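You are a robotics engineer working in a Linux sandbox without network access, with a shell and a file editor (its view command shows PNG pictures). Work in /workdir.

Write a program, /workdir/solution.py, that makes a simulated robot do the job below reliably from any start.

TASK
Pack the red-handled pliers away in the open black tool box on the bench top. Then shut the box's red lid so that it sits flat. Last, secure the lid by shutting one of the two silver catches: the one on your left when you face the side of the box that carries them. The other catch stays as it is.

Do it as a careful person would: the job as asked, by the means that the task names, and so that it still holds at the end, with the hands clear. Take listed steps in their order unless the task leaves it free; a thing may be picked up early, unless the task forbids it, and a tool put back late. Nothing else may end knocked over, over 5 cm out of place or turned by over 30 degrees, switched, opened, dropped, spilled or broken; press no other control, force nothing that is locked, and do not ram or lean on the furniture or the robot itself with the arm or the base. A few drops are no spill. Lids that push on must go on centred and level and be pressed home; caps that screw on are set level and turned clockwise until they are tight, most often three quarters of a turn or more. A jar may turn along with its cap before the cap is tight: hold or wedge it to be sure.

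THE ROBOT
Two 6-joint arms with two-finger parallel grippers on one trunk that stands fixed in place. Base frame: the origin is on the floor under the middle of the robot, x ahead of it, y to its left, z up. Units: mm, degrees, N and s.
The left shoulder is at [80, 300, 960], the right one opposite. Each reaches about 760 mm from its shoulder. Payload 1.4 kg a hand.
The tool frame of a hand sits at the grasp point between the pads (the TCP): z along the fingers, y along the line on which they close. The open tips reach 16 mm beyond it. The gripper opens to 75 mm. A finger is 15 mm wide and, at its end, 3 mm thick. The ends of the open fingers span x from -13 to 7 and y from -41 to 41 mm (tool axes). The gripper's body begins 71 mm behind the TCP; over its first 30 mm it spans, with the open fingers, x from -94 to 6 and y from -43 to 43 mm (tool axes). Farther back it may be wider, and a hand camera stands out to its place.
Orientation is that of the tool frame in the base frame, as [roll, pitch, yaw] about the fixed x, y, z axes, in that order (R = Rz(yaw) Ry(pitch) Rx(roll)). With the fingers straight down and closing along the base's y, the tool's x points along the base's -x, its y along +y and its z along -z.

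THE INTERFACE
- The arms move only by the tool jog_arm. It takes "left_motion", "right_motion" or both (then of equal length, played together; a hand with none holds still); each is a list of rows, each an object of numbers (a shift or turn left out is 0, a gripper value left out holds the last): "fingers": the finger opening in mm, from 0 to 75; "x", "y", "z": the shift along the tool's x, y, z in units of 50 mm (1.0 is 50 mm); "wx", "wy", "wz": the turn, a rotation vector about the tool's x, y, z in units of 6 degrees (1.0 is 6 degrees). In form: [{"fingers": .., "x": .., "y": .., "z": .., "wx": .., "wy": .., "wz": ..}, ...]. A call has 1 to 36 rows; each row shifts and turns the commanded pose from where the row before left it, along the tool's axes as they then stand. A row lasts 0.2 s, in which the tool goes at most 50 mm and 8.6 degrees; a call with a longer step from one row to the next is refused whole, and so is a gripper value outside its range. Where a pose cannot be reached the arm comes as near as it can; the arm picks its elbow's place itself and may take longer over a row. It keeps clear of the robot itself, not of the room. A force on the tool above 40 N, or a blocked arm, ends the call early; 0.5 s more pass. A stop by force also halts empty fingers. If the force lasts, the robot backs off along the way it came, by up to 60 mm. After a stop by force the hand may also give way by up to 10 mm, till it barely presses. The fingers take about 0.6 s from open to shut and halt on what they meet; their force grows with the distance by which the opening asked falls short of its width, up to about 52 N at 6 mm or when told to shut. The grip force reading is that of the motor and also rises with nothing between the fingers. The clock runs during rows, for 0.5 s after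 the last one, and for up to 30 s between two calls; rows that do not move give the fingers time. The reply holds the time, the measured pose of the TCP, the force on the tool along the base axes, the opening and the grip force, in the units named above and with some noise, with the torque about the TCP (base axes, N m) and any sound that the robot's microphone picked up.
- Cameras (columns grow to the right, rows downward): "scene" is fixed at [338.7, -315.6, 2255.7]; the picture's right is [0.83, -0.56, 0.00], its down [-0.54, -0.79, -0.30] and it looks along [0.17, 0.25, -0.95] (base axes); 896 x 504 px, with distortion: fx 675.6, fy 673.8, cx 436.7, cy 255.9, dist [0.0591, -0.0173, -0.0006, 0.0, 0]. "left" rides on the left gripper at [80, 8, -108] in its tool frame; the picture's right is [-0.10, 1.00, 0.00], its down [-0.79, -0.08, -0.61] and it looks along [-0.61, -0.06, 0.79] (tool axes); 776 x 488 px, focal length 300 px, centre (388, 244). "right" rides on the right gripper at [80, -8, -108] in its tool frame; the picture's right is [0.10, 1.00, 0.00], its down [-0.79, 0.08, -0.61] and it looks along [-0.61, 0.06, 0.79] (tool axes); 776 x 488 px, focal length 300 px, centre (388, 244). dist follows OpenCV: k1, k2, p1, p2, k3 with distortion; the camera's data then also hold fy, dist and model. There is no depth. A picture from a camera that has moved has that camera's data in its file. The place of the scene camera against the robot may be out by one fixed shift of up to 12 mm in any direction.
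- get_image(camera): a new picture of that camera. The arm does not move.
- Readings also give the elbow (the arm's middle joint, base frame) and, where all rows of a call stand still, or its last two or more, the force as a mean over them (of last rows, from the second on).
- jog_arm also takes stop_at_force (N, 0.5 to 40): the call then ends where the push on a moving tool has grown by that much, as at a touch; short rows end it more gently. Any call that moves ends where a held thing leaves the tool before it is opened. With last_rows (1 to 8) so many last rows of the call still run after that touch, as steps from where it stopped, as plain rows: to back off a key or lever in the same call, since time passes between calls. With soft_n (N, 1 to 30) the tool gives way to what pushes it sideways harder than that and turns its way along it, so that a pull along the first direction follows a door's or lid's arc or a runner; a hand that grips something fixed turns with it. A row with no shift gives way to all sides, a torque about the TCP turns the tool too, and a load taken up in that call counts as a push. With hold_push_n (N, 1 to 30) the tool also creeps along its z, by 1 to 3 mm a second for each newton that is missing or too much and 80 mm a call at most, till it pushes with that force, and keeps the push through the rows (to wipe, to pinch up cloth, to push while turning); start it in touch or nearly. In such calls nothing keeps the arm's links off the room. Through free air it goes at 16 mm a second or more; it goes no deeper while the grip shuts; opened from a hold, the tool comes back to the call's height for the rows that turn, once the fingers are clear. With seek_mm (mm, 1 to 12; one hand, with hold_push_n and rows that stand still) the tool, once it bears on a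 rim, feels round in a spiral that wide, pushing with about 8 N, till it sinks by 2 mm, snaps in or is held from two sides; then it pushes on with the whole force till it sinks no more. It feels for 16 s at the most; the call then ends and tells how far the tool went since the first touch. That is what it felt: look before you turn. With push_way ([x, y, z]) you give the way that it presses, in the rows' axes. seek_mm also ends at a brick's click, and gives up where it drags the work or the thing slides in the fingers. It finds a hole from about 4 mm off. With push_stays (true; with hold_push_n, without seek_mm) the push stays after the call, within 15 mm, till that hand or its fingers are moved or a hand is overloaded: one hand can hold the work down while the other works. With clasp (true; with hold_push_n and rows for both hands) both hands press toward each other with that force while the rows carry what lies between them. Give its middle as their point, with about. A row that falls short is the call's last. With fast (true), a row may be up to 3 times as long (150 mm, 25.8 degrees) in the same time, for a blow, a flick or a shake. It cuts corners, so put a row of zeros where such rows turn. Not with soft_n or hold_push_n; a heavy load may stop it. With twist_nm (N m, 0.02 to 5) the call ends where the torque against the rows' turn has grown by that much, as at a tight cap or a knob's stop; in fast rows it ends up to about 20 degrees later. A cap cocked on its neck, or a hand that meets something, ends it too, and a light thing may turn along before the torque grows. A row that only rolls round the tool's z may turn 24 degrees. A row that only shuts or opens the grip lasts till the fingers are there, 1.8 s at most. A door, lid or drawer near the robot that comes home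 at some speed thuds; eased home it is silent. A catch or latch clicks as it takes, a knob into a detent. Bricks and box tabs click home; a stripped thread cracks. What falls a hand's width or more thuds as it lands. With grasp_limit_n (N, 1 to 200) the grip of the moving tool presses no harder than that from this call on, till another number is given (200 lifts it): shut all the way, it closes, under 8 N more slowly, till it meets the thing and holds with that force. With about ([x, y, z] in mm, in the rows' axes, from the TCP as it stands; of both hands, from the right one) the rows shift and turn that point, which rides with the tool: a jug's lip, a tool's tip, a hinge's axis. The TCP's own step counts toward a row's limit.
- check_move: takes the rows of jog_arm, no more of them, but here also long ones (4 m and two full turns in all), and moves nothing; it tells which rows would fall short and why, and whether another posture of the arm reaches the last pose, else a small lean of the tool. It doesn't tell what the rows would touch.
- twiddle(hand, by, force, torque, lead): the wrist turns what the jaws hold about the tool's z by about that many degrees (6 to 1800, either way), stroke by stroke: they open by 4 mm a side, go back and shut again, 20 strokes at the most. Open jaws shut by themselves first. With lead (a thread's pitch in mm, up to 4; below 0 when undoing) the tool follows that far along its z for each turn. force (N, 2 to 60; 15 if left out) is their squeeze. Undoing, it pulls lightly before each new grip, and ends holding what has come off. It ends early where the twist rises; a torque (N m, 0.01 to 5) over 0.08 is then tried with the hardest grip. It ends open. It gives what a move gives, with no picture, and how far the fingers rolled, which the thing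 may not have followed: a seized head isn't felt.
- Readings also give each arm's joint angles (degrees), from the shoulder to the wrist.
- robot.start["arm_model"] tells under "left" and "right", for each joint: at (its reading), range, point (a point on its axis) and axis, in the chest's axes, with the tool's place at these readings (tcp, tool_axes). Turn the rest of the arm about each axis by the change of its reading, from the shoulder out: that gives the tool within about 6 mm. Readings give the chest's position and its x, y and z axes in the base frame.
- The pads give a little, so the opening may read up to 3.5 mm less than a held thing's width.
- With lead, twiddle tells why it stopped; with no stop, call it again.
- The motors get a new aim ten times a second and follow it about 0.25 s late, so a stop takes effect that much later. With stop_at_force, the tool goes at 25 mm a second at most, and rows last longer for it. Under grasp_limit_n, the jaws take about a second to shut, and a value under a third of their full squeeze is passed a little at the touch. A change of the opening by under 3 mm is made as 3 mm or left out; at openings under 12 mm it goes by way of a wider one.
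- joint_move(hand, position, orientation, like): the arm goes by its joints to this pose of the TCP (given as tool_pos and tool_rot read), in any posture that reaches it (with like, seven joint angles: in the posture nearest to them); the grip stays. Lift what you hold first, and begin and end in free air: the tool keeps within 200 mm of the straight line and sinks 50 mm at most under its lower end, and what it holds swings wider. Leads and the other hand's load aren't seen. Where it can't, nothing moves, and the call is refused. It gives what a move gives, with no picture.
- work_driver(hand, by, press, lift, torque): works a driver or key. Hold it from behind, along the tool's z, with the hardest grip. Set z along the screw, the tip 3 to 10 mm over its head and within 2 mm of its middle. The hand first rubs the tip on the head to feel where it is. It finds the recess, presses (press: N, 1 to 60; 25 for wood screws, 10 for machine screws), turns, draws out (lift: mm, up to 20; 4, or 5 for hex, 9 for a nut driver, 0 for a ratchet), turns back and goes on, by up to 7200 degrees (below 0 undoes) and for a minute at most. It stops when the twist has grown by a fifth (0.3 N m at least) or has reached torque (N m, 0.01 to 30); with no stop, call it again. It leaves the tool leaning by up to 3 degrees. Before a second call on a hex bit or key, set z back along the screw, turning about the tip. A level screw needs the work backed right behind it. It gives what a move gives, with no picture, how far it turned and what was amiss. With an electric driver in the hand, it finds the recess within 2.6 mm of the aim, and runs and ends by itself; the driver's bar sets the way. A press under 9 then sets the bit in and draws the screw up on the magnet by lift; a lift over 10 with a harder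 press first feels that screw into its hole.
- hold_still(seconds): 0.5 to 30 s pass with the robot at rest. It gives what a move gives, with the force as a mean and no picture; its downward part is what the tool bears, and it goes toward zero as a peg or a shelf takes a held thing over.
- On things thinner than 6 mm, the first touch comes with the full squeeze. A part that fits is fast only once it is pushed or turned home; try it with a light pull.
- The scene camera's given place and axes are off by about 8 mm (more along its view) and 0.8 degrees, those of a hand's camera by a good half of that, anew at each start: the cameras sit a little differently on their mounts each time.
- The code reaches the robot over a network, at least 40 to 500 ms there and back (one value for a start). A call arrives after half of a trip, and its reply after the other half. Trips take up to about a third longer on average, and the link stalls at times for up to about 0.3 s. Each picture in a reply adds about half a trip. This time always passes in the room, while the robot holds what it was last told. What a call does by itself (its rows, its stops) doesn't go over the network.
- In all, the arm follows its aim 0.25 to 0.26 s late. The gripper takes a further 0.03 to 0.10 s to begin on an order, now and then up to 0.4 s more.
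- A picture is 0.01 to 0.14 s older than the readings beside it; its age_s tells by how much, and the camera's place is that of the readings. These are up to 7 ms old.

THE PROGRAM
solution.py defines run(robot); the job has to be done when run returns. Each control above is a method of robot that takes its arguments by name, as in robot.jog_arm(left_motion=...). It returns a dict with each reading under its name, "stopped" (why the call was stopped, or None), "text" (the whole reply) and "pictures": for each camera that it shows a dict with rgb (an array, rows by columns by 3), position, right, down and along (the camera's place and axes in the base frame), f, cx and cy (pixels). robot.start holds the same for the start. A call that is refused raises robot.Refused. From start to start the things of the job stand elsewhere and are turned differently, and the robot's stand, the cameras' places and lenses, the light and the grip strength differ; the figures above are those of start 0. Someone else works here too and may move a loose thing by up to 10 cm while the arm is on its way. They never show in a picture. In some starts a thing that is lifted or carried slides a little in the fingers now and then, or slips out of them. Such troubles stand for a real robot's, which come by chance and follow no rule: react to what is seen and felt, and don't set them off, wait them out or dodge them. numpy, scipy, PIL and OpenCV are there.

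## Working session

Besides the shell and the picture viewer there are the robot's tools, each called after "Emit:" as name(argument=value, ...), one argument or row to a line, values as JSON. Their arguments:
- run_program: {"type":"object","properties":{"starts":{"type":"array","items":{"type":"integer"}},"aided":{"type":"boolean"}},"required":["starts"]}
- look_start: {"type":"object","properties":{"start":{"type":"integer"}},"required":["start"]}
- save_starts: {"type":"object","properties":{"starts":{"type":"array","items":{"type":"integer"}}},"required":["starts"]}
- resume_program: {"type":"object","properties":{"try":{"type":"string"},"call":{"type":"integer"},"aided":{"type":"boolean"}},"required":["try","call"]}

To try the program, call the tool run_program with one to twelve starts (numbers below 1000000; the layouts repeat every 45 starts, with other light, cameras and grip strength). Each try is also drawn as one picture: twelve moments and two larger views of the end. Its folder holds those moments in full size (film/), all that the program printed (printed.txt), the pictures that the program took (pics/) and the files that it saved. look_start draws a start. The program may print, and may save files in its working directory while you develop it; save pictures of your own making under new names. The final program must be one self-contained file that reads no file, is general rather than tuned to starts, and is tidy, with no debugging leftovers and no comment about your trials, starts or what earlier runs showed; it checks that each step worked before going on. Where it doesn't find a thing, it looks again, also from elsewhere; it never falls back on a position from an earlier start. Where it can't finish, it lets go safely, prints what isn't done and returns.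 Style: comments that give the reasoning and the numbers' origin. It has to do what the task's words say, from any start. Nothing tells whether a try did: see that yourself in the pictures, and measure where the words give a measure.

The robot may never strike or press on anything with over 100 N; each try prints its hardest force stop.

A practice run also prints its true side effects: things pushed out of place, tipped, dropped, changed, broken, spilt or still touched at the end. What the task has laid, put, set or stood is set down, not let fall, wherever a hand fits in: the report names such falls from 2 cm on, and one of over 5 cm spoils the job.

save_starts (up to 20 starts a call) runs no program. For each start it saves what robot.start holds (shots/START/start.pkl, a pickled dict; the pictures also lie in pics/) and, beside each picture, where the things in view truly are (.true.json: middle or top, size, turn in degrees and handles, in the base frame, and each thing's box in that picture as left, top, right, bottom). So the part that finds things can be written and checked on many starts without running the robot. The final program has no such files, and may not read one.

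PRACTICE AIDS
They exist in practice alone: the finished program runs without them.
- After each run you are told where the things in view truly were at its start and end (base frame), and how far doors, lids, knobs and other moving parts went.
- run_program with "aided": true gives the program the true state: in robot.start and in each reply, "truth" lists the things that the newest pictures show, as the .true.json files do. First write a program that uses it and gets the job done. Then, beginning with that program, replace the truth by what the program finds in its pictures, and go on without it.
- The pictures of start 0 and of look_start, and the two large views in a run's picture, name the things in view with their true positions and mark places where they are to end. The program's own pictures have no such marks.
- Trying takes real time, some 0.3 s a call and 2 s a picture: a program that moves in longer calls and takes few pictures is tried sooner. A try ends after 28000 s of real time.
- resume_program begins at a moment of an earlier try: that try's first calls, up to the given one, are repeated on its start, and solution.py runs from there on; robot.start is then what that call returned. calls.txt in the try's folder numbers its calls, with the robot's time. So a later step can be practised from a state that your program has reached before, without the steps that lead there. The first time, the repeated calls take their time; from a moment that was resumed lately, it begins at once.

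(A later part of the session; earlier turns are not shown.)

```bash
cd /workdir && ls && wc -l src/*.py dev/hooks.py dev/sim.py && cat build.sh && cat dev/hooks.py
```

```text
build.sh
dev
ev.sh
old
pics
pl.sh
runs
sh2.sh
shots
show.sh
solution.py
src
start0
summ.py
summ2.py
  289 src/1_geom.py
  251 src/2_vision.py
  238 src/3_rig.py
  152 src/4_sight.py
  138 src/5_moves.py
  354 src/6_pliers.py
  203 src/7_lid.py
   52 src/8_run.py
  130 dev/hooks.py
   56 dev/sim.py
 1863 total
#!/bin/bash
# ./build.sh -> final solution.py ; ./build.sh dev [script] [state.pkl] -> with dev hooks
cd /workdir
cat src/*.py > solution.py
if [ "$1" = dev ]; then cat dev/hooks.py $2 >> solution.py; fi
if [ -n "$3" ]; then echo "_STATE='$(base64 -w0 $3)'" >> solution.py; fi
python3 -m py_compile solution.py && rm -rf __pycache__ && wc -l solution.py


# ======== DEV ONLY
import threading as _th,os as _os,pickle as _pk,time as _time
_t=_th.Timer(1500,lambda:(print('WATCHDOG',flush=True),_os._exit(3)));_t.daemon=True;_t.start()
np.set_printoptions(precision=1,suppress=True,linewidth=220)
def dbg(*a):
    with open('dbg.txt','a') as f: print(*a,file=f)
def _extra(l): return [x for x in l['text'].split('\n') if x and not x.startswith(('stops so far','clock','left_','right_','chest','left joints','right joints','stopped'))]
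class _Count:
    def __init__(s,r): s._r=r;s.start=r.start;s.n=0;s.truth=r.start.get('truth');s.np=0
    def __getattr__(s,k):
        f=getattr(s._r,k)
        if k=='Refused': return f
        def g(**kw):
            s.n+=1;r=f(**kw)
            if 'truth' in r and r['truth']: s.truth=r['truth']
            return r
        return g
_ri=Rig.__init__
def _init(s,robot): _ri(s,_Count(robot))
Rig.__init__=_init
_jog=Rig.jog
def jog(s,mo,**o):
    ok=_jog(s,mo,**o);l=s.reading
    if not ok or _extra(l): dbg(f"   #{s.robot.n} {list(mo)} STOP/TEXT",l['stopped'],_extra(l))
    return ok
Rig.jog=jog
_fol=Rig.follow
def follow(s,hand,path,pace=30,push=(0,0,0),**o):
    ok=_fol(s,hand,path,pace,push,**o);l=s.reading;T=tool_pose(hand,path[-1])
    dbg(f"   #{s.robot.n} t={l['clock']:.0f} {hand[0]} to",T[:3,3],'err',s.tool(hand)[:3,3]-T[:3,3],'dq',s.angles(hand)-path[-1],'F',l[hand+'_wrist_force'],'w',l[hand+'_width'],'' if not np.any(push) else ('push',np.round(np.reshape(push,(-1,3))[-1]).tolist()))
    return ok
Rig.follow=follow
_gr=Rig.grip
def grip(s,hand,*a,**o):
    w=_gr(s,hand,*a,**o);dbg(f"   #{s.robot.n} grip {hand}",a,o,'->',w,s.reading[hand+'_grip_force']);return w
Rig.grip=grip
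def _overlay(view,match):
    im=(255*(np.clip(view.rgb[...,::-1],0,255)/255.)**.75).astype(np.uint8);hid=view.hidden>0;im[hid]=im[hid]*.8+(40,0,0)
    if match is not None:
        P,o,k=match.visible()
        if len(P):
            P=match.bend(match.d,P);u=view.pixels(carry(match.place(match.d),P));n=unit(view.pixels(carry(match.place(match.d),P+o))-u);off,st=match.edges(u,n,k,2)
            for a,b,c in zip(u,off,st): cv2.circle(im,tuple((a*16).astype(int).tolist()),20,(0,255,0) if abs(b)<1.6 and c>.15 else (255,0,255) if c>.15 else (0,255,255),-1,cv2.LINE_AA,4)
    return im
_ms=[]
_ob=Belief.observe
def observe(s,*a,**k):
    m,b=_ob(s,*a,**k);_ms.append((m,b));return m,b
Belief.observe=observe
def _taken(s):
    t=[m for m,b in _ms if b is s.belief];return t[0] if t else (max([m for m,b in _ms],key=lambda m:m.found) if _ms else None)
_lk=Sight.look
def look(s,camera,*a,**k):
    _ms.clear();T0=s.tool(camera) if camera in SIDE else np.eye(4);B0=s.box
    v=_lk(s,camera,*a,**k);m=_taken(s);T1=s.tool(camera) if camera in SIDE else np.eye(4)
    dbg(f" #{s.robot.n} look {camera}",v.has_box,m and (int(m.found),m.seen,m.d),'tries',len(_ms),'box',s.belief.x[BOX],'tcp-in-box moved',(inverse(s.box)@T1)[:3,3]-(inverse(B0)@T0)[:3,3],s.belief.x[OFFSETS[camera]] if camera in SIDE else '')
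    cv2.imwrite(f'v{s.robot.n:03d}_{camera}.jpg',_overlay(v,m));return v
Sight.look=look
_fp=Sight.find_pliers
def find_pliers(s,view,*a,**k):
    _ms.clear();ok=_fp(s,view,*a,**k);m=_taken(s)
    dbg(f" #{s.robot.n} pliers",ok,m and (int(m.found),m.seen),'tries',len(_ms),s.belief.x[PLIERS],round(s.spread),[(t['centre'],t['yaw']) for t in (s.robot.truth or []) if t['name']=='pliers'])
    cv2.imwrite(f'v{s.robot.n:03d}_pliers.jpg',_overlay(view,m));return ok
Sight.find_pliers=find_pliers
_lm=Rig.learn_mount
def learn_mount(s,hand,views):
    _ms.clear();ok=_lm(s,hand,views);m=_taken(s);dbg(' mount',hand,ok,int(m.found),m.seen,s.belief.x[MOUNT[hand]]);return ok
Rig.learn_mount=learn_mount
def snap(s,*cams):
    for c in cams:
        r=s.robot.get_image(camera=c);cv2.imwrite(f'v{s.robot.n:03d}_snap_{c}.jpg',r['pictures'][c]['rgb'][...,::-1])
    dbg(f' #{s.robot.n} truth',*[f"{t['name'][-5:]}={t['now']}" if 'now' in t else f"{t['name'][-6:]}@{[round(v) for v in t['centre']]}/{t.get('yaw')}/{t.get('tilt')}" for t in (s.robot.truth or []) if 'centre' in t and 'right' not in t['name'] and ('box' in t['name'] or 'pliers' in t['name'])])
_st=Rig.settle
def settle(s,hand,tool,*a):
    n=s.robot.n;_st(s,hand,tool,*a);dbg(f'   #{s.robot.n} settle {s.robot.n-n}x err',s.tool(hand)[:3,3]-tool[:3,3])
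Rig.settle=settle
def keep(s,**extra):
    d={k:v for k,v in s.__dict__.items() if k not in('robot','belief')};d['reading']={k:v for k,v in s.reading.items() if k!='pictures'}
    _pk.dump((d,s.belief.x,s.belief.covariance,extra),open(f'state_{s.robot.n}.pkl','wb'));dbg('  KEPT',s.robot.n)
def resume(cls,robot):
    import base64
    d,x,c,extra=_pk.loads(base64.b64decode(_STATE));s=cls.__new__(cls);s.__dict__.update(d);s.belief=Belief(x,c);s.robot=_Count(robot);return s,extra

_fl=Sight.fit_lid
def fit_lid(s,camera):
    _ms.clear();ok=_fl(s,camera);dbg(f' #{s.robot.n} fit_lid',ok,s.lid,[(int(m.found),m.seen) for m,b in _ms],s.belief.x[BOX]);m=_taken(s);cv2.imwrite(f'v{s.robot.n:03d}_lid.jpg',_overlay(m.view,m));return ok
Sight.fit_lid=fit_lid
def _wrap(name):
    f=globals()[name]
    def g(arms,*a,**k):
        if name in('pick_up','nudge','hand_over','lay_down','take_lid'): keep(arms)
        dbg('==',name,f'#{arms.robot.n}',*[x if np.ndim(x)<2 else '' for x in (a if name!='nudge' else a[0])]);r=f(arms,*a,**k)
        if arms.robot.truth: snap(arms,'scene')
        return r
    globals()[name]=g
for _n in ('take_lid','lower_lid','raise_catch','press_catch','shut_catch','hold_box','nudge','pick_up','hand_over','lay_down'):
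    if _n in globals(): _wrap(_n)

_sq=Rig.squeeze
def squeeze(s,forces):
    ok=_sq(s,forces);dbg(f'   #{s.robot.n} squeeze',*[(h,round(float(length(f))),carry(inverse(s.box)@s.tool(h),[(0,0,16)])[0]) for h,f in forces.items()]);return ok
Rig.squeeze=squeeze

_sl=see_load
def see_load(arms):
    _ms.clear();L=arms.load['right'];_sl(arms);m=_ms[-1][0];dbg(f' #{arms.robot.n} see_load',m.good,int(m.found),m.seen,'moved',difference(L,arms.load['right']),'pliers at',(arms.tool('right')@arms.load['right'])[:3,3])
    cv2.imwrite(f'v{arms.robot.n:03d}_load.jpg',_overlay(m.view,m))
    if arms.robot.truth: snap(arms,'scene')
see_load.__name__='see_load'
for _n in ('plan_lay',):
    def _w(f=globals()[_n],n=_n):
        def g(*a):
            r=f(*a)
            import inspect
            if 'rate_lays' not in [x.function for x in inspect.stack()[:4]]: dbg('  ',n,a[1],round(float(r[1]),1))
            return r
        return g
    globals()[_n]=_w()

_at=attempt
def attempt(arms,step,*more):
    t=_at(arms,step,*more)
    if t: dbg('TROUBLE',step.__name__,t);print('trouble:',t)
    return t
_fa=Rig.fix_aim
def fix_aim(s,hand): _fa(s,hand);dbg(f'   #{s.robot.n} fix_aim',hand,not s.astray[hand])
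Rig.fix_aim=fix_aim
STEPS=[(globals()[f.__name__] if f.__name__!='g' else f,n) for f,n in STEPS]
```

```bash
cd /workdir && cat src/1_geom.py src/2_vision.py
```

```text
import contextlib
import itertools

import cv2
import numpy as np
from scipy import ndimage
from scipy.spatial.transform import Rotation


class Trouble(Exception):
    """A step cannot be finished; the text says what is wrong."""


# ---------------------------------------------------------------- geometry
# Poses are 4 x 4 matrices in mm, angles are degrees. All of these helpers take
# stacks of values, so that a planner can judge thousands of poses at once.

def shift(x=0.0, y=0.0, z=0.0):
    xyz = np.stack(np.broadcast_arrays(x, y, z), -1)
    pose = np.tile(np.eye(4), xyz.shape[:-1] + (1, 1))
    pose[..., :3, 3] = xyz
    return pose


def turn(axis, degrees):
    angle = np.radians(degrees)
    j, k = {'x': (1, 2), 'y': (2, 0), 'z': (0, 1)}[axis]
    pose = np.tile(np.eye(4), np.shape(angle) + (1, 1))
    pose[..., j, j] = pose[..., k, k] = np.cos(angle)
    pose[..., k, j], pose[..., j, k] = np.sin(angle), -np.sin(angle)
    return pose


def displacement(d):
    """The pose for six numbers: a shift and a rotation vector."""
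    d = np.asarray(d, float)
    pose = shift(d[..., 0], d[..., 1], d[..., 2])
    rotation = Rotation.from_rotvec(d[..., 3:].reshape(-1, 3), degrees=True)
    pose[..., :3, :3] = rotation.as_matrix().reshape(d.shape[:-1] + (3, 3))
    return pose


def difference(a, b):
    """The displacement that leads from pose a to pose b, in a's axes."""
    step = inverse(a) @ b
    return np.concatenate([step[..., :3, 3], Rotation.from_matrix(step[..., :3, :3]).as_rotvec(degrees=True)], -1)


def inverse(pose):
    return np.linalg.inv(pose)


def carry(pose, points):
    """Points (n x 3) of a frame, as seen from outside that frame."""
    return np.asarray(points) @ np.swapaxes(pose[..., :3, :3], -1, -2) + pose[..., None, :3, 3]


def length(v):
    return np.linalg.norm(v, axis=-1)


def unit(v):
    return v / (length(v)[..., None] + 1e-9)


def least(*values):
    return np.min(np.broadcast_arrays(*values), axis=0)


def slopes(function, x, step=0.05):
    """Numerical derivatives of a function, one for each entry of x, in the last axis."""
    base = function(x)
    return np.stack([(function(x + e) - base) / step for e in np.eye(len(x)) * step], -1)


def maximise(score, low, high, count=250, rounds=10):
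    """Search a box of parameters: sample it, then resample ever closer round the best."""
    rng = np.random.default_rng(0)
    low, high = np.array(low, float), np.array(high, float)
    x = np.vstack([(low + high) / 2, rng.uniform(low, high, (count * 5, len(low)))])
    value = np.concatenate([score(part) for part in np.array_split(x, 5)])
    for i in range(rounds):
        best = np.argsort(-value)[:16]
        spread = 0.12 * 0.7 ** i * (high - low) * rng.normal(size=(count, len(low)))
        new = np.clip(x[rng.choice(best, count)] + spread, low, high)
        x, value = np.vstack([x[best], new]), np.concatenate([value[best], score(new)])
    return x[value.argmax()], value.max()


# ---------------------------------------------------------------- the arms
# Link lengths and joint ranges are those of robot.start["arm_model"], without
# its idle third entry. The left arm is the mirror image of the right one.

SIDE = {'left': 1, 'right': -1}
OTHER = {'left': 'right', 'right': 'left'}
JOINT_LOW = np.array([-148, -88, 2, -88, 2, -118.0])
JOINT_HIGH = np.array([173, 118, 175, 88, 178, 118.0])
UPPER_ARM, FOREARM, FOREARM_ANGLE = 264.0, np.hypot(245, 60), np.degrees(np.arctan2(60, 245))
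WRIST_TO_TCP = shift(44, 0, 166.3)
STIFFNESS = np.array([80, 80, 80, 10, 10, 10.0])    # N m/rad, from the joints' give under a known push
OPEN = 75.0
DOWN = turn('y', 180)                               # fingers down, camera toward the robot
TIP, TIP_RADIUS = shift(z=11), 5.0                  # the shut fingers' end, taken as a ball
WRIST_BALLS = np.array([(-58, 0, 0, 34), (-80, 0, 0, 34), (0, 0, -74, 42), (-40, 0, -45, 28)], float)
FOREARM_BALLS = np.array([(-x, 0, 0, 36) for x in (50, 100, 150, 200, 250)], float)
# Which of an arm's balls count, where part of the hand is meant to touch something.
BEYOND_TIPS, BEYOND_FINGERS = np.r_[6:15, 21:56], np.r_[30:56]


def joint_room(q):
    """A degree counts as 3 mm; 3 degrees are kept for the joints' unknown offsets."""
    return 3 * (np.minimum(q - JOINT_LOW, JOINT_HIGH - q).min(-1) - 3)


class Arm:
    """The motion and the bulk of one arm, whose shoulder stands so many mm off its nominal place."""

    def __init__(self, hand, off=(0, 0, 0)):
        self.side = SIDE[hand]
        self.shoulder = shift(*np.add((60, 300 * self.side, 960), off))

    def links(self, q):
        """The frames of the forearm's end, the wrist and the tool for joint angles q."""
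        q, s = np.moveaxis(np.asarray(q, float), -1, 0), -self.side
        forearm = (self.shoulder @ turn('z', s * q[0]) @ shift(x=20) @ turn('y', q[1])
                   @ shift(z=UPPER_ARM) @ turn('y', q[2] - 90) @ shift(245, 0, 60))
        wrist = forearm @ turn('y', q[3] + 90) @ shift(z=74)
        return forearm, wrist, wrist @ turn('x', s * (q[4] - 90)) @ turn('z', s * q[5]) @ WRIST_TO_TCP

    def tool(self, q):
        return self.links(q)[2]

    def reach(self, tool):
        """Joint angles for a tool pose, and the room left to the arm's limits (about mm; below 0: none)."""
        s = -self.side
        wrist = inverse(self.shoulder) @ tool @ inverse(WRIST_TO_TCP)
        heading = np.degrees(np.arctan2(wrist[..., 1, 3], wrist[..., 0, 3]))
        wrist = turn('z', -heading) @ wrist
        pitch = np.arctan2(wrist[..., 0, 2], wrist[..., 2, 2])
        rest = turn('y', -np.degrees(pitch)) @ wrist
        ahead, up = wrist[..., 0, 3] - 20 - 74 * np.sin(pitch), wrist[..., 2, 3] - 74 * np.cos(pitch)
        span = np.hypot(ahead, up)
        bend = np.arccos(np.clip((span ** 2 - UPPER_ARM ** 2 - FOREARM ** 2) / (2 * UPPER_ARM * FOREARM), -1, 1))
        q2 = np.degrees(np.arctan2(ahead, up) - np.arctan2(FOREARM * np.sin(bend), UPPER_ARM + FOREARM * np.cos(bend)))
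        q3 = np.degrees(bend) + FOREARM_ANGLE
        q4 = (np.degrees(pitch) - q2 - q3 + 180) % 360 - 180
        q5 = 90 + s * np.degrees(np.arctan2(-rest[..., 1, 2], rest[..., 2, 2]))
        q6 = s * np.degrees(np.arctan2(-rest[..., 0, 1], rest[..., 0, 0]))
        q = np.stack([s * heading, q2, q3, q4, q5, q6], -1)
        # In the last 2.5 mm of stretch (11 degrees of bend) the elbow's friction alone reads as a force of 40 N.
        return q, least(4 * (UPPER_ARM + FOREARM - 2.5 - span), joint_room(q))

    def joints(self, tool):
        return self.reach(tool)[0]

    def bearing(self, place):
        """The heading from the shoulder to a place."""
        return np.degrees(np.arctan2(place[..., 1] - self.shoulder[1, 3], place[..., 0] - self.shoulder[0, 3]))

    def give(self, q, force):
        """How far beyond q the soft joints must be aimed for the TCP to push with this force."""
        here, there = self.tool(q)[..., None, :3, 3], self.tool(q[..., None, :] + 0.05 * np.eye(6))[..., :3, 3]
        return np.degrees((there - here) @ force / (1000 * np.radians(0.05)) / STIFFNESS)

    def parts(self, q, opening):
        """The arm as convex groups of balls, (centres, radii) for each, from its data sheet and its side views."""
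        sections = [(13, -6, 4, 4), (0, -10, 4, 6), (-15, -22, 3, 9), (-30, -40, 1, 13), (-45, -60, -2, 18), (-60, -76, -6, 24)]
        fingers = [[(x, side * (opening + thick) / 2, z, thick / 2)
                    for z, back, front, thick in sections for x in np.linspace(back, front, 2 if z > -20 else 3)]
                   for side in (-1, 1)]
        rail = [(x, y, -80, 14) for x in (-80, -44, -8) for y in (-36, 0, 36)]
        motors = [(-44, 0, z, 32) for z in (-112, -145, -178)] + [(-82, 0, -100, 16)]
        camera = [(86, 8 * self.side, -116, 18)] + [(x, 6 * self.side, -115, 7) for x in (10, 35, 58)]
        forearm, wrist, tool = self.links(q)
        groups = [(tool, np.array(part, float)) for part in fingers + [rail, motors, camera]]
        groups += [(wrist, WRIST_BALLS), (forearm, FOREARM_BALLS)]
        return [(carry(frame, part[:, :3]), part[:, 3]) for frame, part in groups]

    def balls(self, q, opening, load=None):
        """All balls of the arm, and after them those of the pliers if it holds them in the pose load."""
        centres, radii = zip(*self.parts(q, opening), *([] if load is None else [pliers_balls(self.tool(q) @ load)]))
        return np.concatenate(centres, -2), np.concatenate(radii)

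    def blocks(self, q):
        """The arm as an obstacle to the other one."""
        forearm, wrist, tool = self.links(q)
        return [(tool, (-30, -45, -30), (8, 45, 16)), (tool, (-94, -62, -100), (8, 62, -30)),
                (tool, (-76, -32, -210), (-12, 32, -100)), (tool, (0, -26, -134), (104, 26, -98)),
                (wrist, (-114, -40, -116), (42, 40, 34)), (forearm, (-290, -40, -60), (40, 40, 40))]


# ---------------------------------------------------------------- the things
# Sizes were measured in calibrated pictures. The box's frame has its origin on the
# bench under its middle, x along the box away from the robot and y toward the hinge.

BENCH, BENCH_EDGE = 860.0, 530.0                    # its top, and the farthest that its front edge lies
BOX_FLOOR, RIM, LID_TOP = 3.0, 123.0, 178.0
HINGE, LID_OPEN = (106.0, RIM), 105.0
# The catches are on the -y side. Facing that side one looks along +y, with -x on one's left.
LEFT_CATCH, RIGHT_CATCH, CATCH_OPEN = -112.0, 112.0, 90.0


def lid_frame(angle):
    """Carries points of the shut lid to where they are at this opening angle."""
    return shift(0, *HINGE) @ turn('x', -angle) @ inverse(shift(0, *HINGE))


def catch_frame(x, angle):
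    """Origin on the pivot; the plate runs 70 mm along z, with its outer face at y = -15."""
    return shift(x, -108, 91) @ turn('x', angle)


# The pliers' frame has x toward the head, y across the handles, and its origin at their middle.
PLIERS_HEIGHT, PIVOT = 8.0, 46.0                    # of that origin, when they lie flat; the rivet's x
PLIERS_WEIGHT = np.array([0, 0, 2.0])               # N, going by the arm's sag
PLIERS_BALLS = np.array([(x, side * y, 0, 7) for side in (-1, 1) for x, y in
                         ((-80, 20), (-58, 21), (-36, 20), (-14, 19), (8, 15), (34, 6), (56, 5), (79, 1))], float)


def spread_out(points, spread):
    """Where points of the shut pliers are when the handles stand open by this angle."""
    x, y = points[:, 0] - PIVOT, points[:, 1]
    angle = np.radians(np.asarray(spread)[..., None] / 2) * np.sign(x * y)
    return np.stack([PIVOT + x * np.cos(angle) - y * np.sin(angle), x * np.sin(angle) + y * np.cos(angle), points[:, 2] + 0 * angle], -1)


def pliers_balls(pose, spread=0.0):
    return carry(pose, spread_out(PLIERS_BALLS[:, :3], spread)), PLIERS_BALLS[:, 3]


def pliers_width(x, spread=0.0):
    return np.interp(x, [-86, -40, -10, 12, 32, 70, 86], [53, 54, 50, 44, 24, 24, 13]) + np.abs(x - PIVOT) * np.radians(spread)


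# ---------------------------------------------------------------- clearance
# An obstacle is a block: (frame, low corner, high corner).

def block_distance(points, frame, low, high):
    low, high = np.array(low, np.float32), np.array(high, np.float32)
    local = carry(inverse(frame).astype(np.float32), points)
    x, y, z = (np.abs(local[..., i] - (low[i] + high[i]) / 2) - (high[i] - low[i]) / 2 for i in range(3))
    outside = np.sqrt(np.maximum(x, 0) ** 2 + np.maximum(y, 0) ** 2 + np.maximum(z, 0) ** 2)
    return outside + np.minimum(np.maximum(np.maximum(x, y), z), 0)


def clearance(balls, blocks, which=slice(None)):
    centres, radii = balls[0][..., which, :].astype(np.float32), balls[1][which]
    return least(*[(block_distance(centres, *block) - radii).min(-1) for block in blocks])


def gap(balls, others):
    a, b = balls[0].astype(np.float32), others[0].astype(np.float32)
    square = (a * a).sum(-1)[..., None] + (b * b).sum(-1)[..., None, :] - 2 * a @ np.swapaxes(b, -1, -2)
    return (np.sqrt(np.maximum(square, 0)) - (balls[1][:, None] + others[1]).astype(np.float32)).min((-1, -2))


def bench_block(layer=0):
    return [(np.eye(4), (470, -1200, 700), (1300, 1200, BENCH + layer))]


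def room_blocks(box):
    """The robot's trunk and mast, and room kept free for what else stands on the bench."""
    base = np.eye(4)
    return [(base, (-150, -450, 0), (150, 450, 890)), (base, (-150, -60, 0), (40, 60, 2000)),
            (base, (870, -1200, BENCH), (1300, 1200, 1120)), (base, (380, 590, BENCH), (900, 1200, 1010)),
            (base, (470, -1200, BENCH), (900, -680, 1120)), (box, (-260, 104, 0), (400, 600, 62))]


def body_blocks(box):
    return [(box, (-200, -104, 0), (-196, 104, RIM)), (box, (196, -104, 0), (200, 104, RIM)),
            (box, (-200, -104, 0), (200, -100, RIM)), (box, (-200, 100, 0), (200, 104, RIM))]


def solid_box(box):
    return [(box, (-200, -104, 0), (200, 104, RIM))]


def lid_block(box, angle):
    return [(box @ lid_frame(angle), (-200, -104, RIM), (200, 104, LID_TOP))]


def lid_fittings(box, angle):
    """The carry bar, and the keepers and lip on the lid's free edge."""
    frame = box @ lid_frame(angle)
    return [(frame, (-76, -8, LID_TOP), (76, 8, 220)), (frame, (-132, -120, RIM), (132, -104, RIM + 16))]


def catch_block(box, x, angle=CATCH_OPEN):
    return [(box @ catch_frame(x, angle), (-18, -15, 0), (18, 1, 70))]


# ---------------------------------------------------------------- pictures

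DARK, RED, GREY = 0, 1, 2


def given_pose(picture):
    pose = shift(*picture['position'])
    axes = np.column_stack([picture['right'], picture['down'], picture['along']])
    pose[:3, :3] = Rotation.from_matrix(axes).as_matrix()
    return pose


class View:
    """A picture, with maps of its darkness, redness and greyness and of where the robot hides things."""

    def __init__(self, picture):
        self.given = given_pose(picture)
        self.pose = self.given
        self.focal = np.array([picture['f'], picture.get('fy', picture['f'])], float)
        self.centre = np.array([picture['cx'], picture['cy']], float)
        self.distortion = np.array(picture.get('dist', np.zeros(5)), float)
        self.rgb = cv2.GaussianBlur(np.asarray(picture['rgb'], np.float32), (0, 0), 0.7)
        red, green, blue = np.moveaxis(self.rgb, -1, 0)
        # The maps are ratios, so the exposure drops out. The wooden bench stays under
        # a redness of about 0.12; the lid and the handles lie near 0.4.
        redness = np.clip(((red - green) / (red + green + 15) - 0.12) / 0.3, 0, 1)
        self.maps = np.stack([-np.log(red + 15), redness, 2 * (blue - red) / (blue + red + 15)])
        self.hidden = np.zeros(red.shape, np.uint8)

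    def pixels(self, points):
        """Pixels of points that are given in the camera's frame."""
        k1, k2, p1, p2, k3 = self.distortion
        x, y = np.moveaxis(np.clip(points[..., :2] / np.maximum(points[..., 2:], 5), -3, 3), -1, 0)
        r2 = np.minimum(x * x + y * y, 2)
        gain = 1 + k1 * r2 + k2 * r2 ** 2 + k3 * r2 ** 3
        bent = [x * gain + 2 * p1 * x * y + p2 * (r2 + 2 * x * x), y * gain + 2 * p2 * x * y + p1 * (r2 + 2 * y * y)]
        return np.stack(bent, -1) * self.focal + self.centre

    def project(self, points):
        return self.pixels(carry(inverse(self.pose), points))

    def on_level(self, pixels, height):
        """Where the rays of these pixels meet a level plane."""
        matrix = np.array([[self.focal[0], 0, self.centre[0]], [0, self.focal[1], self.centre[1]], [0, 0, 1]])
        flat = cv2.undistortPoints(np.asarray(pixels, float).reshape(-1, 1, 2), matrix, self.distortion)[:, 0]
        rays = np.c_[flat, np.ones(len(flat))] @ self.pose[:3, :3].T
        return self.pose[:3, 3] + rays * (height - self.pose[2, 3]) / np.minimum(rays[:, 2:], -1e-3)

    def hide(self, points, margin):
        """Mark the convex hull of these points, and so many pixels round it, as hidden."""
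        local = carry(inverse(self.pose), points)
        local = local[local[:, 2] > 15]
        if len(local) > 2:
            hull = cv2.convexHull(self.pixels(local).astype(np.int32))
            cv2.fillConvexPoly(self.hidden, hull, 1)
            cv2.polylines(self.hidden, [hull], True, 1, 2 * margin)

    def hide_balls(self, centres, radii, margin):
        spokes = np.vstack([np.eye(3), -np.eye(3), 0.58 * corners((-1, -1, -1), (1, 1, 1))])
        self.hide((centres[:, None] + radii[:, None, None] * spokes).reshape(-1, 3), margin)

    def shows(self, pixels):
        rows, columns = self.hidden.shape
        inside = ((pixels > 3) & (pixels < (columns - 4, rows - 4))).all(-1)
        column, row = np.moveaxis(np.where(inside[..., None], pixels, 0).astype(int), -1, 0)
        return inside & (self.hidden[row, column] == 0)


def corners(low, high):
    return np.array([(x, y, z) for x in (low[0], high[0]) for y in (low[1], high[1]) for z in (low[2], high[2])], float)


def sample(maps, kind, pixels):
    where = [np.broadcast_to(kind, pixels.shape[:-1]), pixels[..., 1], pixels[..., 0]]
    return ndimage.map_coordinates(maps, where, order=1, mode='nearest')


def behind(eye, points, frame, low, high):
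    """Which points a block hides from the eye."""
    eye, points = carry(inverse(frame), eye[None]), carry(inverse(frame), points)
    ray = points - eye + 1e-9
    a, b = (np.array(low) - eye) / ray, (np.array(high) - eye) / ray
    return np.maximum(np.minimum(a, b).max(-1), 0) < np.minimum(np.maximum(a, b).min(-1), 1)


def shell_edges(bottom, top, wider=0.0):
    """Points on the edges of the box's rounded 400 x 208 shell: (place, direction, two face normals)."""
    radius, up = 14, np.array([0, 0, 1.0])
    angles = np.radians(np.concatenate([90 * k + np.linspace(0, 90, 5) for k in range(4)]))
    ring = np.repeat([(1, 1, 0), (-1, 1, 0), (-1, -1, 0), (1, -1, 0)], 5, 0) * (199 - radius, 103.5 + wider - radius, 0)
    ring = ring + radius * np.c_[np.cos(angles), np.sin(angles), 0 * angles] + (0, wider, 0)
    sides = unit(np.cross(np.roll(ring, -1, 0) - ring, up))
    edges = []
    for i, (a, b) in enumerate(zip(ring, np.roll(ring, -1, 0))):
        for start, end, face in ((a + bottom * up, b + bottom * up, -up), (a + top * up, b + top * up, up),
                                 (a + bottom * up, a + top * up, sides[i - 1])):
            count = int(round(length(end - start) / 10))
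            edges += [(start + (end - start) * (k + 0.5) / count, unit(end - start), sides[i], face) for k in range(count)]
    return np.array(edges)


BODY_EDGES, LID_EDGES = shell_edges(1.3, RIM - 0.8), shell_edges(RIM, LID_TOP - 0.3, 1.2)
LID_EDGES = LID_EDGES[(np.abs(LID_EDGES[:, 0] - (0, -104, RIM)) > (140, 2, 2)).any(1)]     # keepers and a lip break that edge


def box_outline(eye, lid_angle):
    """The outlines of the dark body and the red lid, as seen from a point of the box's frame.

    An outline is (points, unit vectors that lead out of it, the map in which it shows)."""
    body = (np.eye(4), (-198, -102, 2), (198, 102, RIM - 2))
    lid = (lid_frame(lid_angle), (-198, -102, RIM + 2), (198, 102, LID_TOP - 2))
    parts = []
    for edges, frame, screen, kind in ((BODY_EDGES, body[0], lid, DARK), (LID_EDGES, lid[0], body, RED)):
        points = carry(frame, edges[:, 0])
        along, face_a, face_b = np.moveaxis(edges[:, 1:] @ frame[:3, :3].T, 1, 0)
        sight = eye - points
        keep = ((face_a * sight).sum(1) * (face_b * sight).sum(1) < 0) & ~behind(eye, points, *screen)
        keep &= length(points[:, 1:] - HINGE) > 14      # there the two parts run into each other
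        if kind == DARK:        # against the lid the body is no darker in every light
            keep &= ~behind(eye, eye + 3 * (points - eye), *screen)
        out = unit(np.cross(along, sight))
        out *= np.sign((out * (face_a + face_b)).sum(1))[:, None]
        parts.append((points[keep], out[keep], np.full(keep.sum(), kind)))
    return [np.concatenate(column) for column in zip(*parts)]


def pliers_outline(eye):
    """The outline of the pliers' two red handles and grey head, as seen from a point of their frame."""
    x = np.linspace(-80, 10, 16)
    y, radius = np.interp(x, [-80, -45, -10, 10], [20.3, 20.7, 18.3, 14.7]), np.interp(x, [-80, 0, 10], [6.3, 7, 7.7])
    points, outs = [], []
    for side in (-1, 1):
        axis = np.c_[x, side * y, 0 * x]
        sight = unit(eye - axis)
        across = unit(np.cross(np.gradient(axis, axis=0), sight))
        lengthwise = np.cross(sight, across)
        for k, out in [(slice(None), across), (slice(None), -across),
                       ([0] * 3, unit(-lengthwise[0] + np.outer([-0.5, 0, 0.5], across[0]))),
                       ([-1] * 3, 0.7 * unit(lengthwise[-1] + np.outer([-0.5, 0, 0.5], across[-1])))]:
            points.append(axis[k] + out * radius[k, None])
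            outs.append(unit(out))
    kinds = np.r_[np.full(sum(map(len, points)), RED), np.full(16, GREY)]
    x = np.linspace(50, 82, 8)
    for side in (-1, 1):                # the jaws' flanks mirror the bench, so only their face shows grey
        points.append(np.c_[x, side * np.interp(x, [68, 86], [12, 6]), np.full(8, 5.5 * np.sign(eye[2]))])
        outs.append(np.tile((0, side, 0), (8, 1)))
    return np.vstack(points), np.vstack(outs), kinds


def fingers_outline(opening):
    """The outline of the fingers as their own camera sees it, in the tool's frame."""
    profile = np.array([(-46.2, 0, -45), (-15.6, 0, 3.7), (-3.9, 0, 16), (6, 0, 16), (6, 3, 16), (6, 7.2, -9.9), (6.3, 21.6, -45)])
    pieces = [(a + (b - a) * (k + 0.5) / count, b - a)
              for a, b, count in zip(profile, profile[1:], (10, 4, 3, 3, 8, 8)) for k in range(count)]

    def outline(eye):
        points, outs = [], []
        for side in (-1, 1):
            place, along = np.moveaxis((np.array(pieces) + [(0, opening / 2, 0), (0, 0, 0)]) * (1, side, 1), 1, 0)
            points.append(place)
            outs.append(side * unit(np.cross(eye - place, along)))
        return np.vstack(points), np.vstack(outs), np.full(2 * len(pieces), DARK)

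    return outline


class Match:
    """An outline fitted to a picture.

    place(d) gives the thing's pose in the camera's frame for so many parameters d, each
    expected to be 0 give or take 1; bend(d, points) gives its shape. The result is d, what the edges
    alone tell about it (information), and how many of the outline's visible points found an edge."""

    def __init__(self, view, outline, place, bend, count, width, screens):
        self.view, self.outline, self.place, self.bend, self.screens = view, outline, place, bend, screens
        self.d = np.zeros(count)
        self.information, self.found, self.share, self.seen = np.zeros((count, count)), 0, 0.0, 0
        if self.search(width):
            self.refine()

    def visible(self):
        pose = self.place(self.d)
        points, out, kind = self.outline(inverse(pose)[:3, 3])
        local = carry(pose, self.bend(self.d, points))
        keep = (local[:, 2] > 30) & self.view.shows(self.view.pixels(local))
        for block in self.screens:
            keep &= ~behind(self.view.pose[:3, 3], carry(self.view.pose, local), *block)
        return points[keep], out[keep], kind[keep]

    def search(self, width):
        """Coarse: the most contrast between so many mm inside the outline and as far outside."""
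        points, out, kind = self.visible()
        if len(points) < 12:
            return False
        scale = self.view.focal[0] / np.median(carry(self.place(self.d), points)[:, 2])

        def best(width, centre, extent):
            maps = np.stack([cv2.GaussianBlur(m, (0, 0), np.clip(0.6 * width * scale, 1, 9)) for m in self.view.maps])

            def contrast(d):
                poses, bent = self.place(d), self.bend(d, points)
                inner, outer = (self.view.pixels(carry(poses, bent + s * width * out)) for s in (-1, 1))
                step = np.clip(sample(maps, kind, inner) - sample(maps, kind, outer), -0.3, 0.6)
                return (step * np.where(kind == RED, 1.5, 1)).sum(-1) - 0.3 * (d * d).sum(-1)

            return maximise(contrast, centre - extent, centre + extent, 200, 8)

        # A wide band finds the outline from farther off, but other things can mislead it.
        tries = best(width, self.d, 2.5), best(width, best(2.5 * width, self.d, 3)[0], 0.8)
        self.d = max(tries, key=lambda found: found[1])[0]
        return True

    def refine(self):
        """Fine: robust least squares on the strongest edge across each point of the outline."""
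        for span in (9, 6, 4, 3, 3, 2):
            points, out, kind = self.visible()
            if len(points) < 12:
                return

            def at(d, aside=0):
                return self.view.pixels(carry(self.place(d), self.bend(d, points) + aside))

            pixels = at(self.d)
            normal = unit(at(self.d, out) - pixels)
            offset, strength = self.edges(pixels, normal, kind, span)
            slope = slopes(lambda d: (at(d) * normal).sum(-1), self.d, 0.01)
            step = 0 * self.d
            for _ in range(6):      # neighbouring points err alike, so each counts as 2 pixels uncertain
                weight = (strength > 0.15) / (1 + ((offset - slope @ step) * 3 / span) ** 2) ** 2 / 4
                self.information = slope.T @ (slope * weight[:, None])
                step = np.linalg.solve(self.information + np.eye(len(step)), slope.T @ (weight * offset) - self.d)
            self.d = self.d + step
        hits = (strength > 0.15) & (np.abs(offset) < 1.6)
        self.found, self.seen, self.share = hits.sum(), len(hits), hits.mean()

    def edges(self, pixels, normal, kind, span):
        offsets = np.arange(-span - 1, span + 1.1, 0.5)
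        values = sample(self.view.maps, kind[:, None], pixels[:, None] + offsets[:, None] * normal[:, None])
        drop, offsets = values[:, :-4] - values[:, 4:], offsets[2:-2]
        i = np.clip((drop * (1 - 0.4 * (offsets / span) ** 2)).argmax(1), 1, len(offsets) - 2)
        a, b, c = (drop[np.arange(len(i)), i + k] for k in (-1, 0, 1))
        return offsets[i] + 0.5 * np.clip((c - a) / (2 * np.maximum(2 * b - a - c, 1e-6)), -1, 1), b


def red_patches(view):
    """The pixels of each visible red patch, the largest first."""
    count, labels, stats, _ = cv2.connectedComponentsWithStats(((view.maps[RED] > 0.5) & (view.hidden == 0)).astype(np.uint8))
    order = 1 + np.argsort(-stats[1:, cv2.CC_STAT_AREA])
    return [np.argwhere(labels == k)[:, ::-1] for k in order[:12] if stats[k, cv2.CC_STAT_AREA] >= 25]
```

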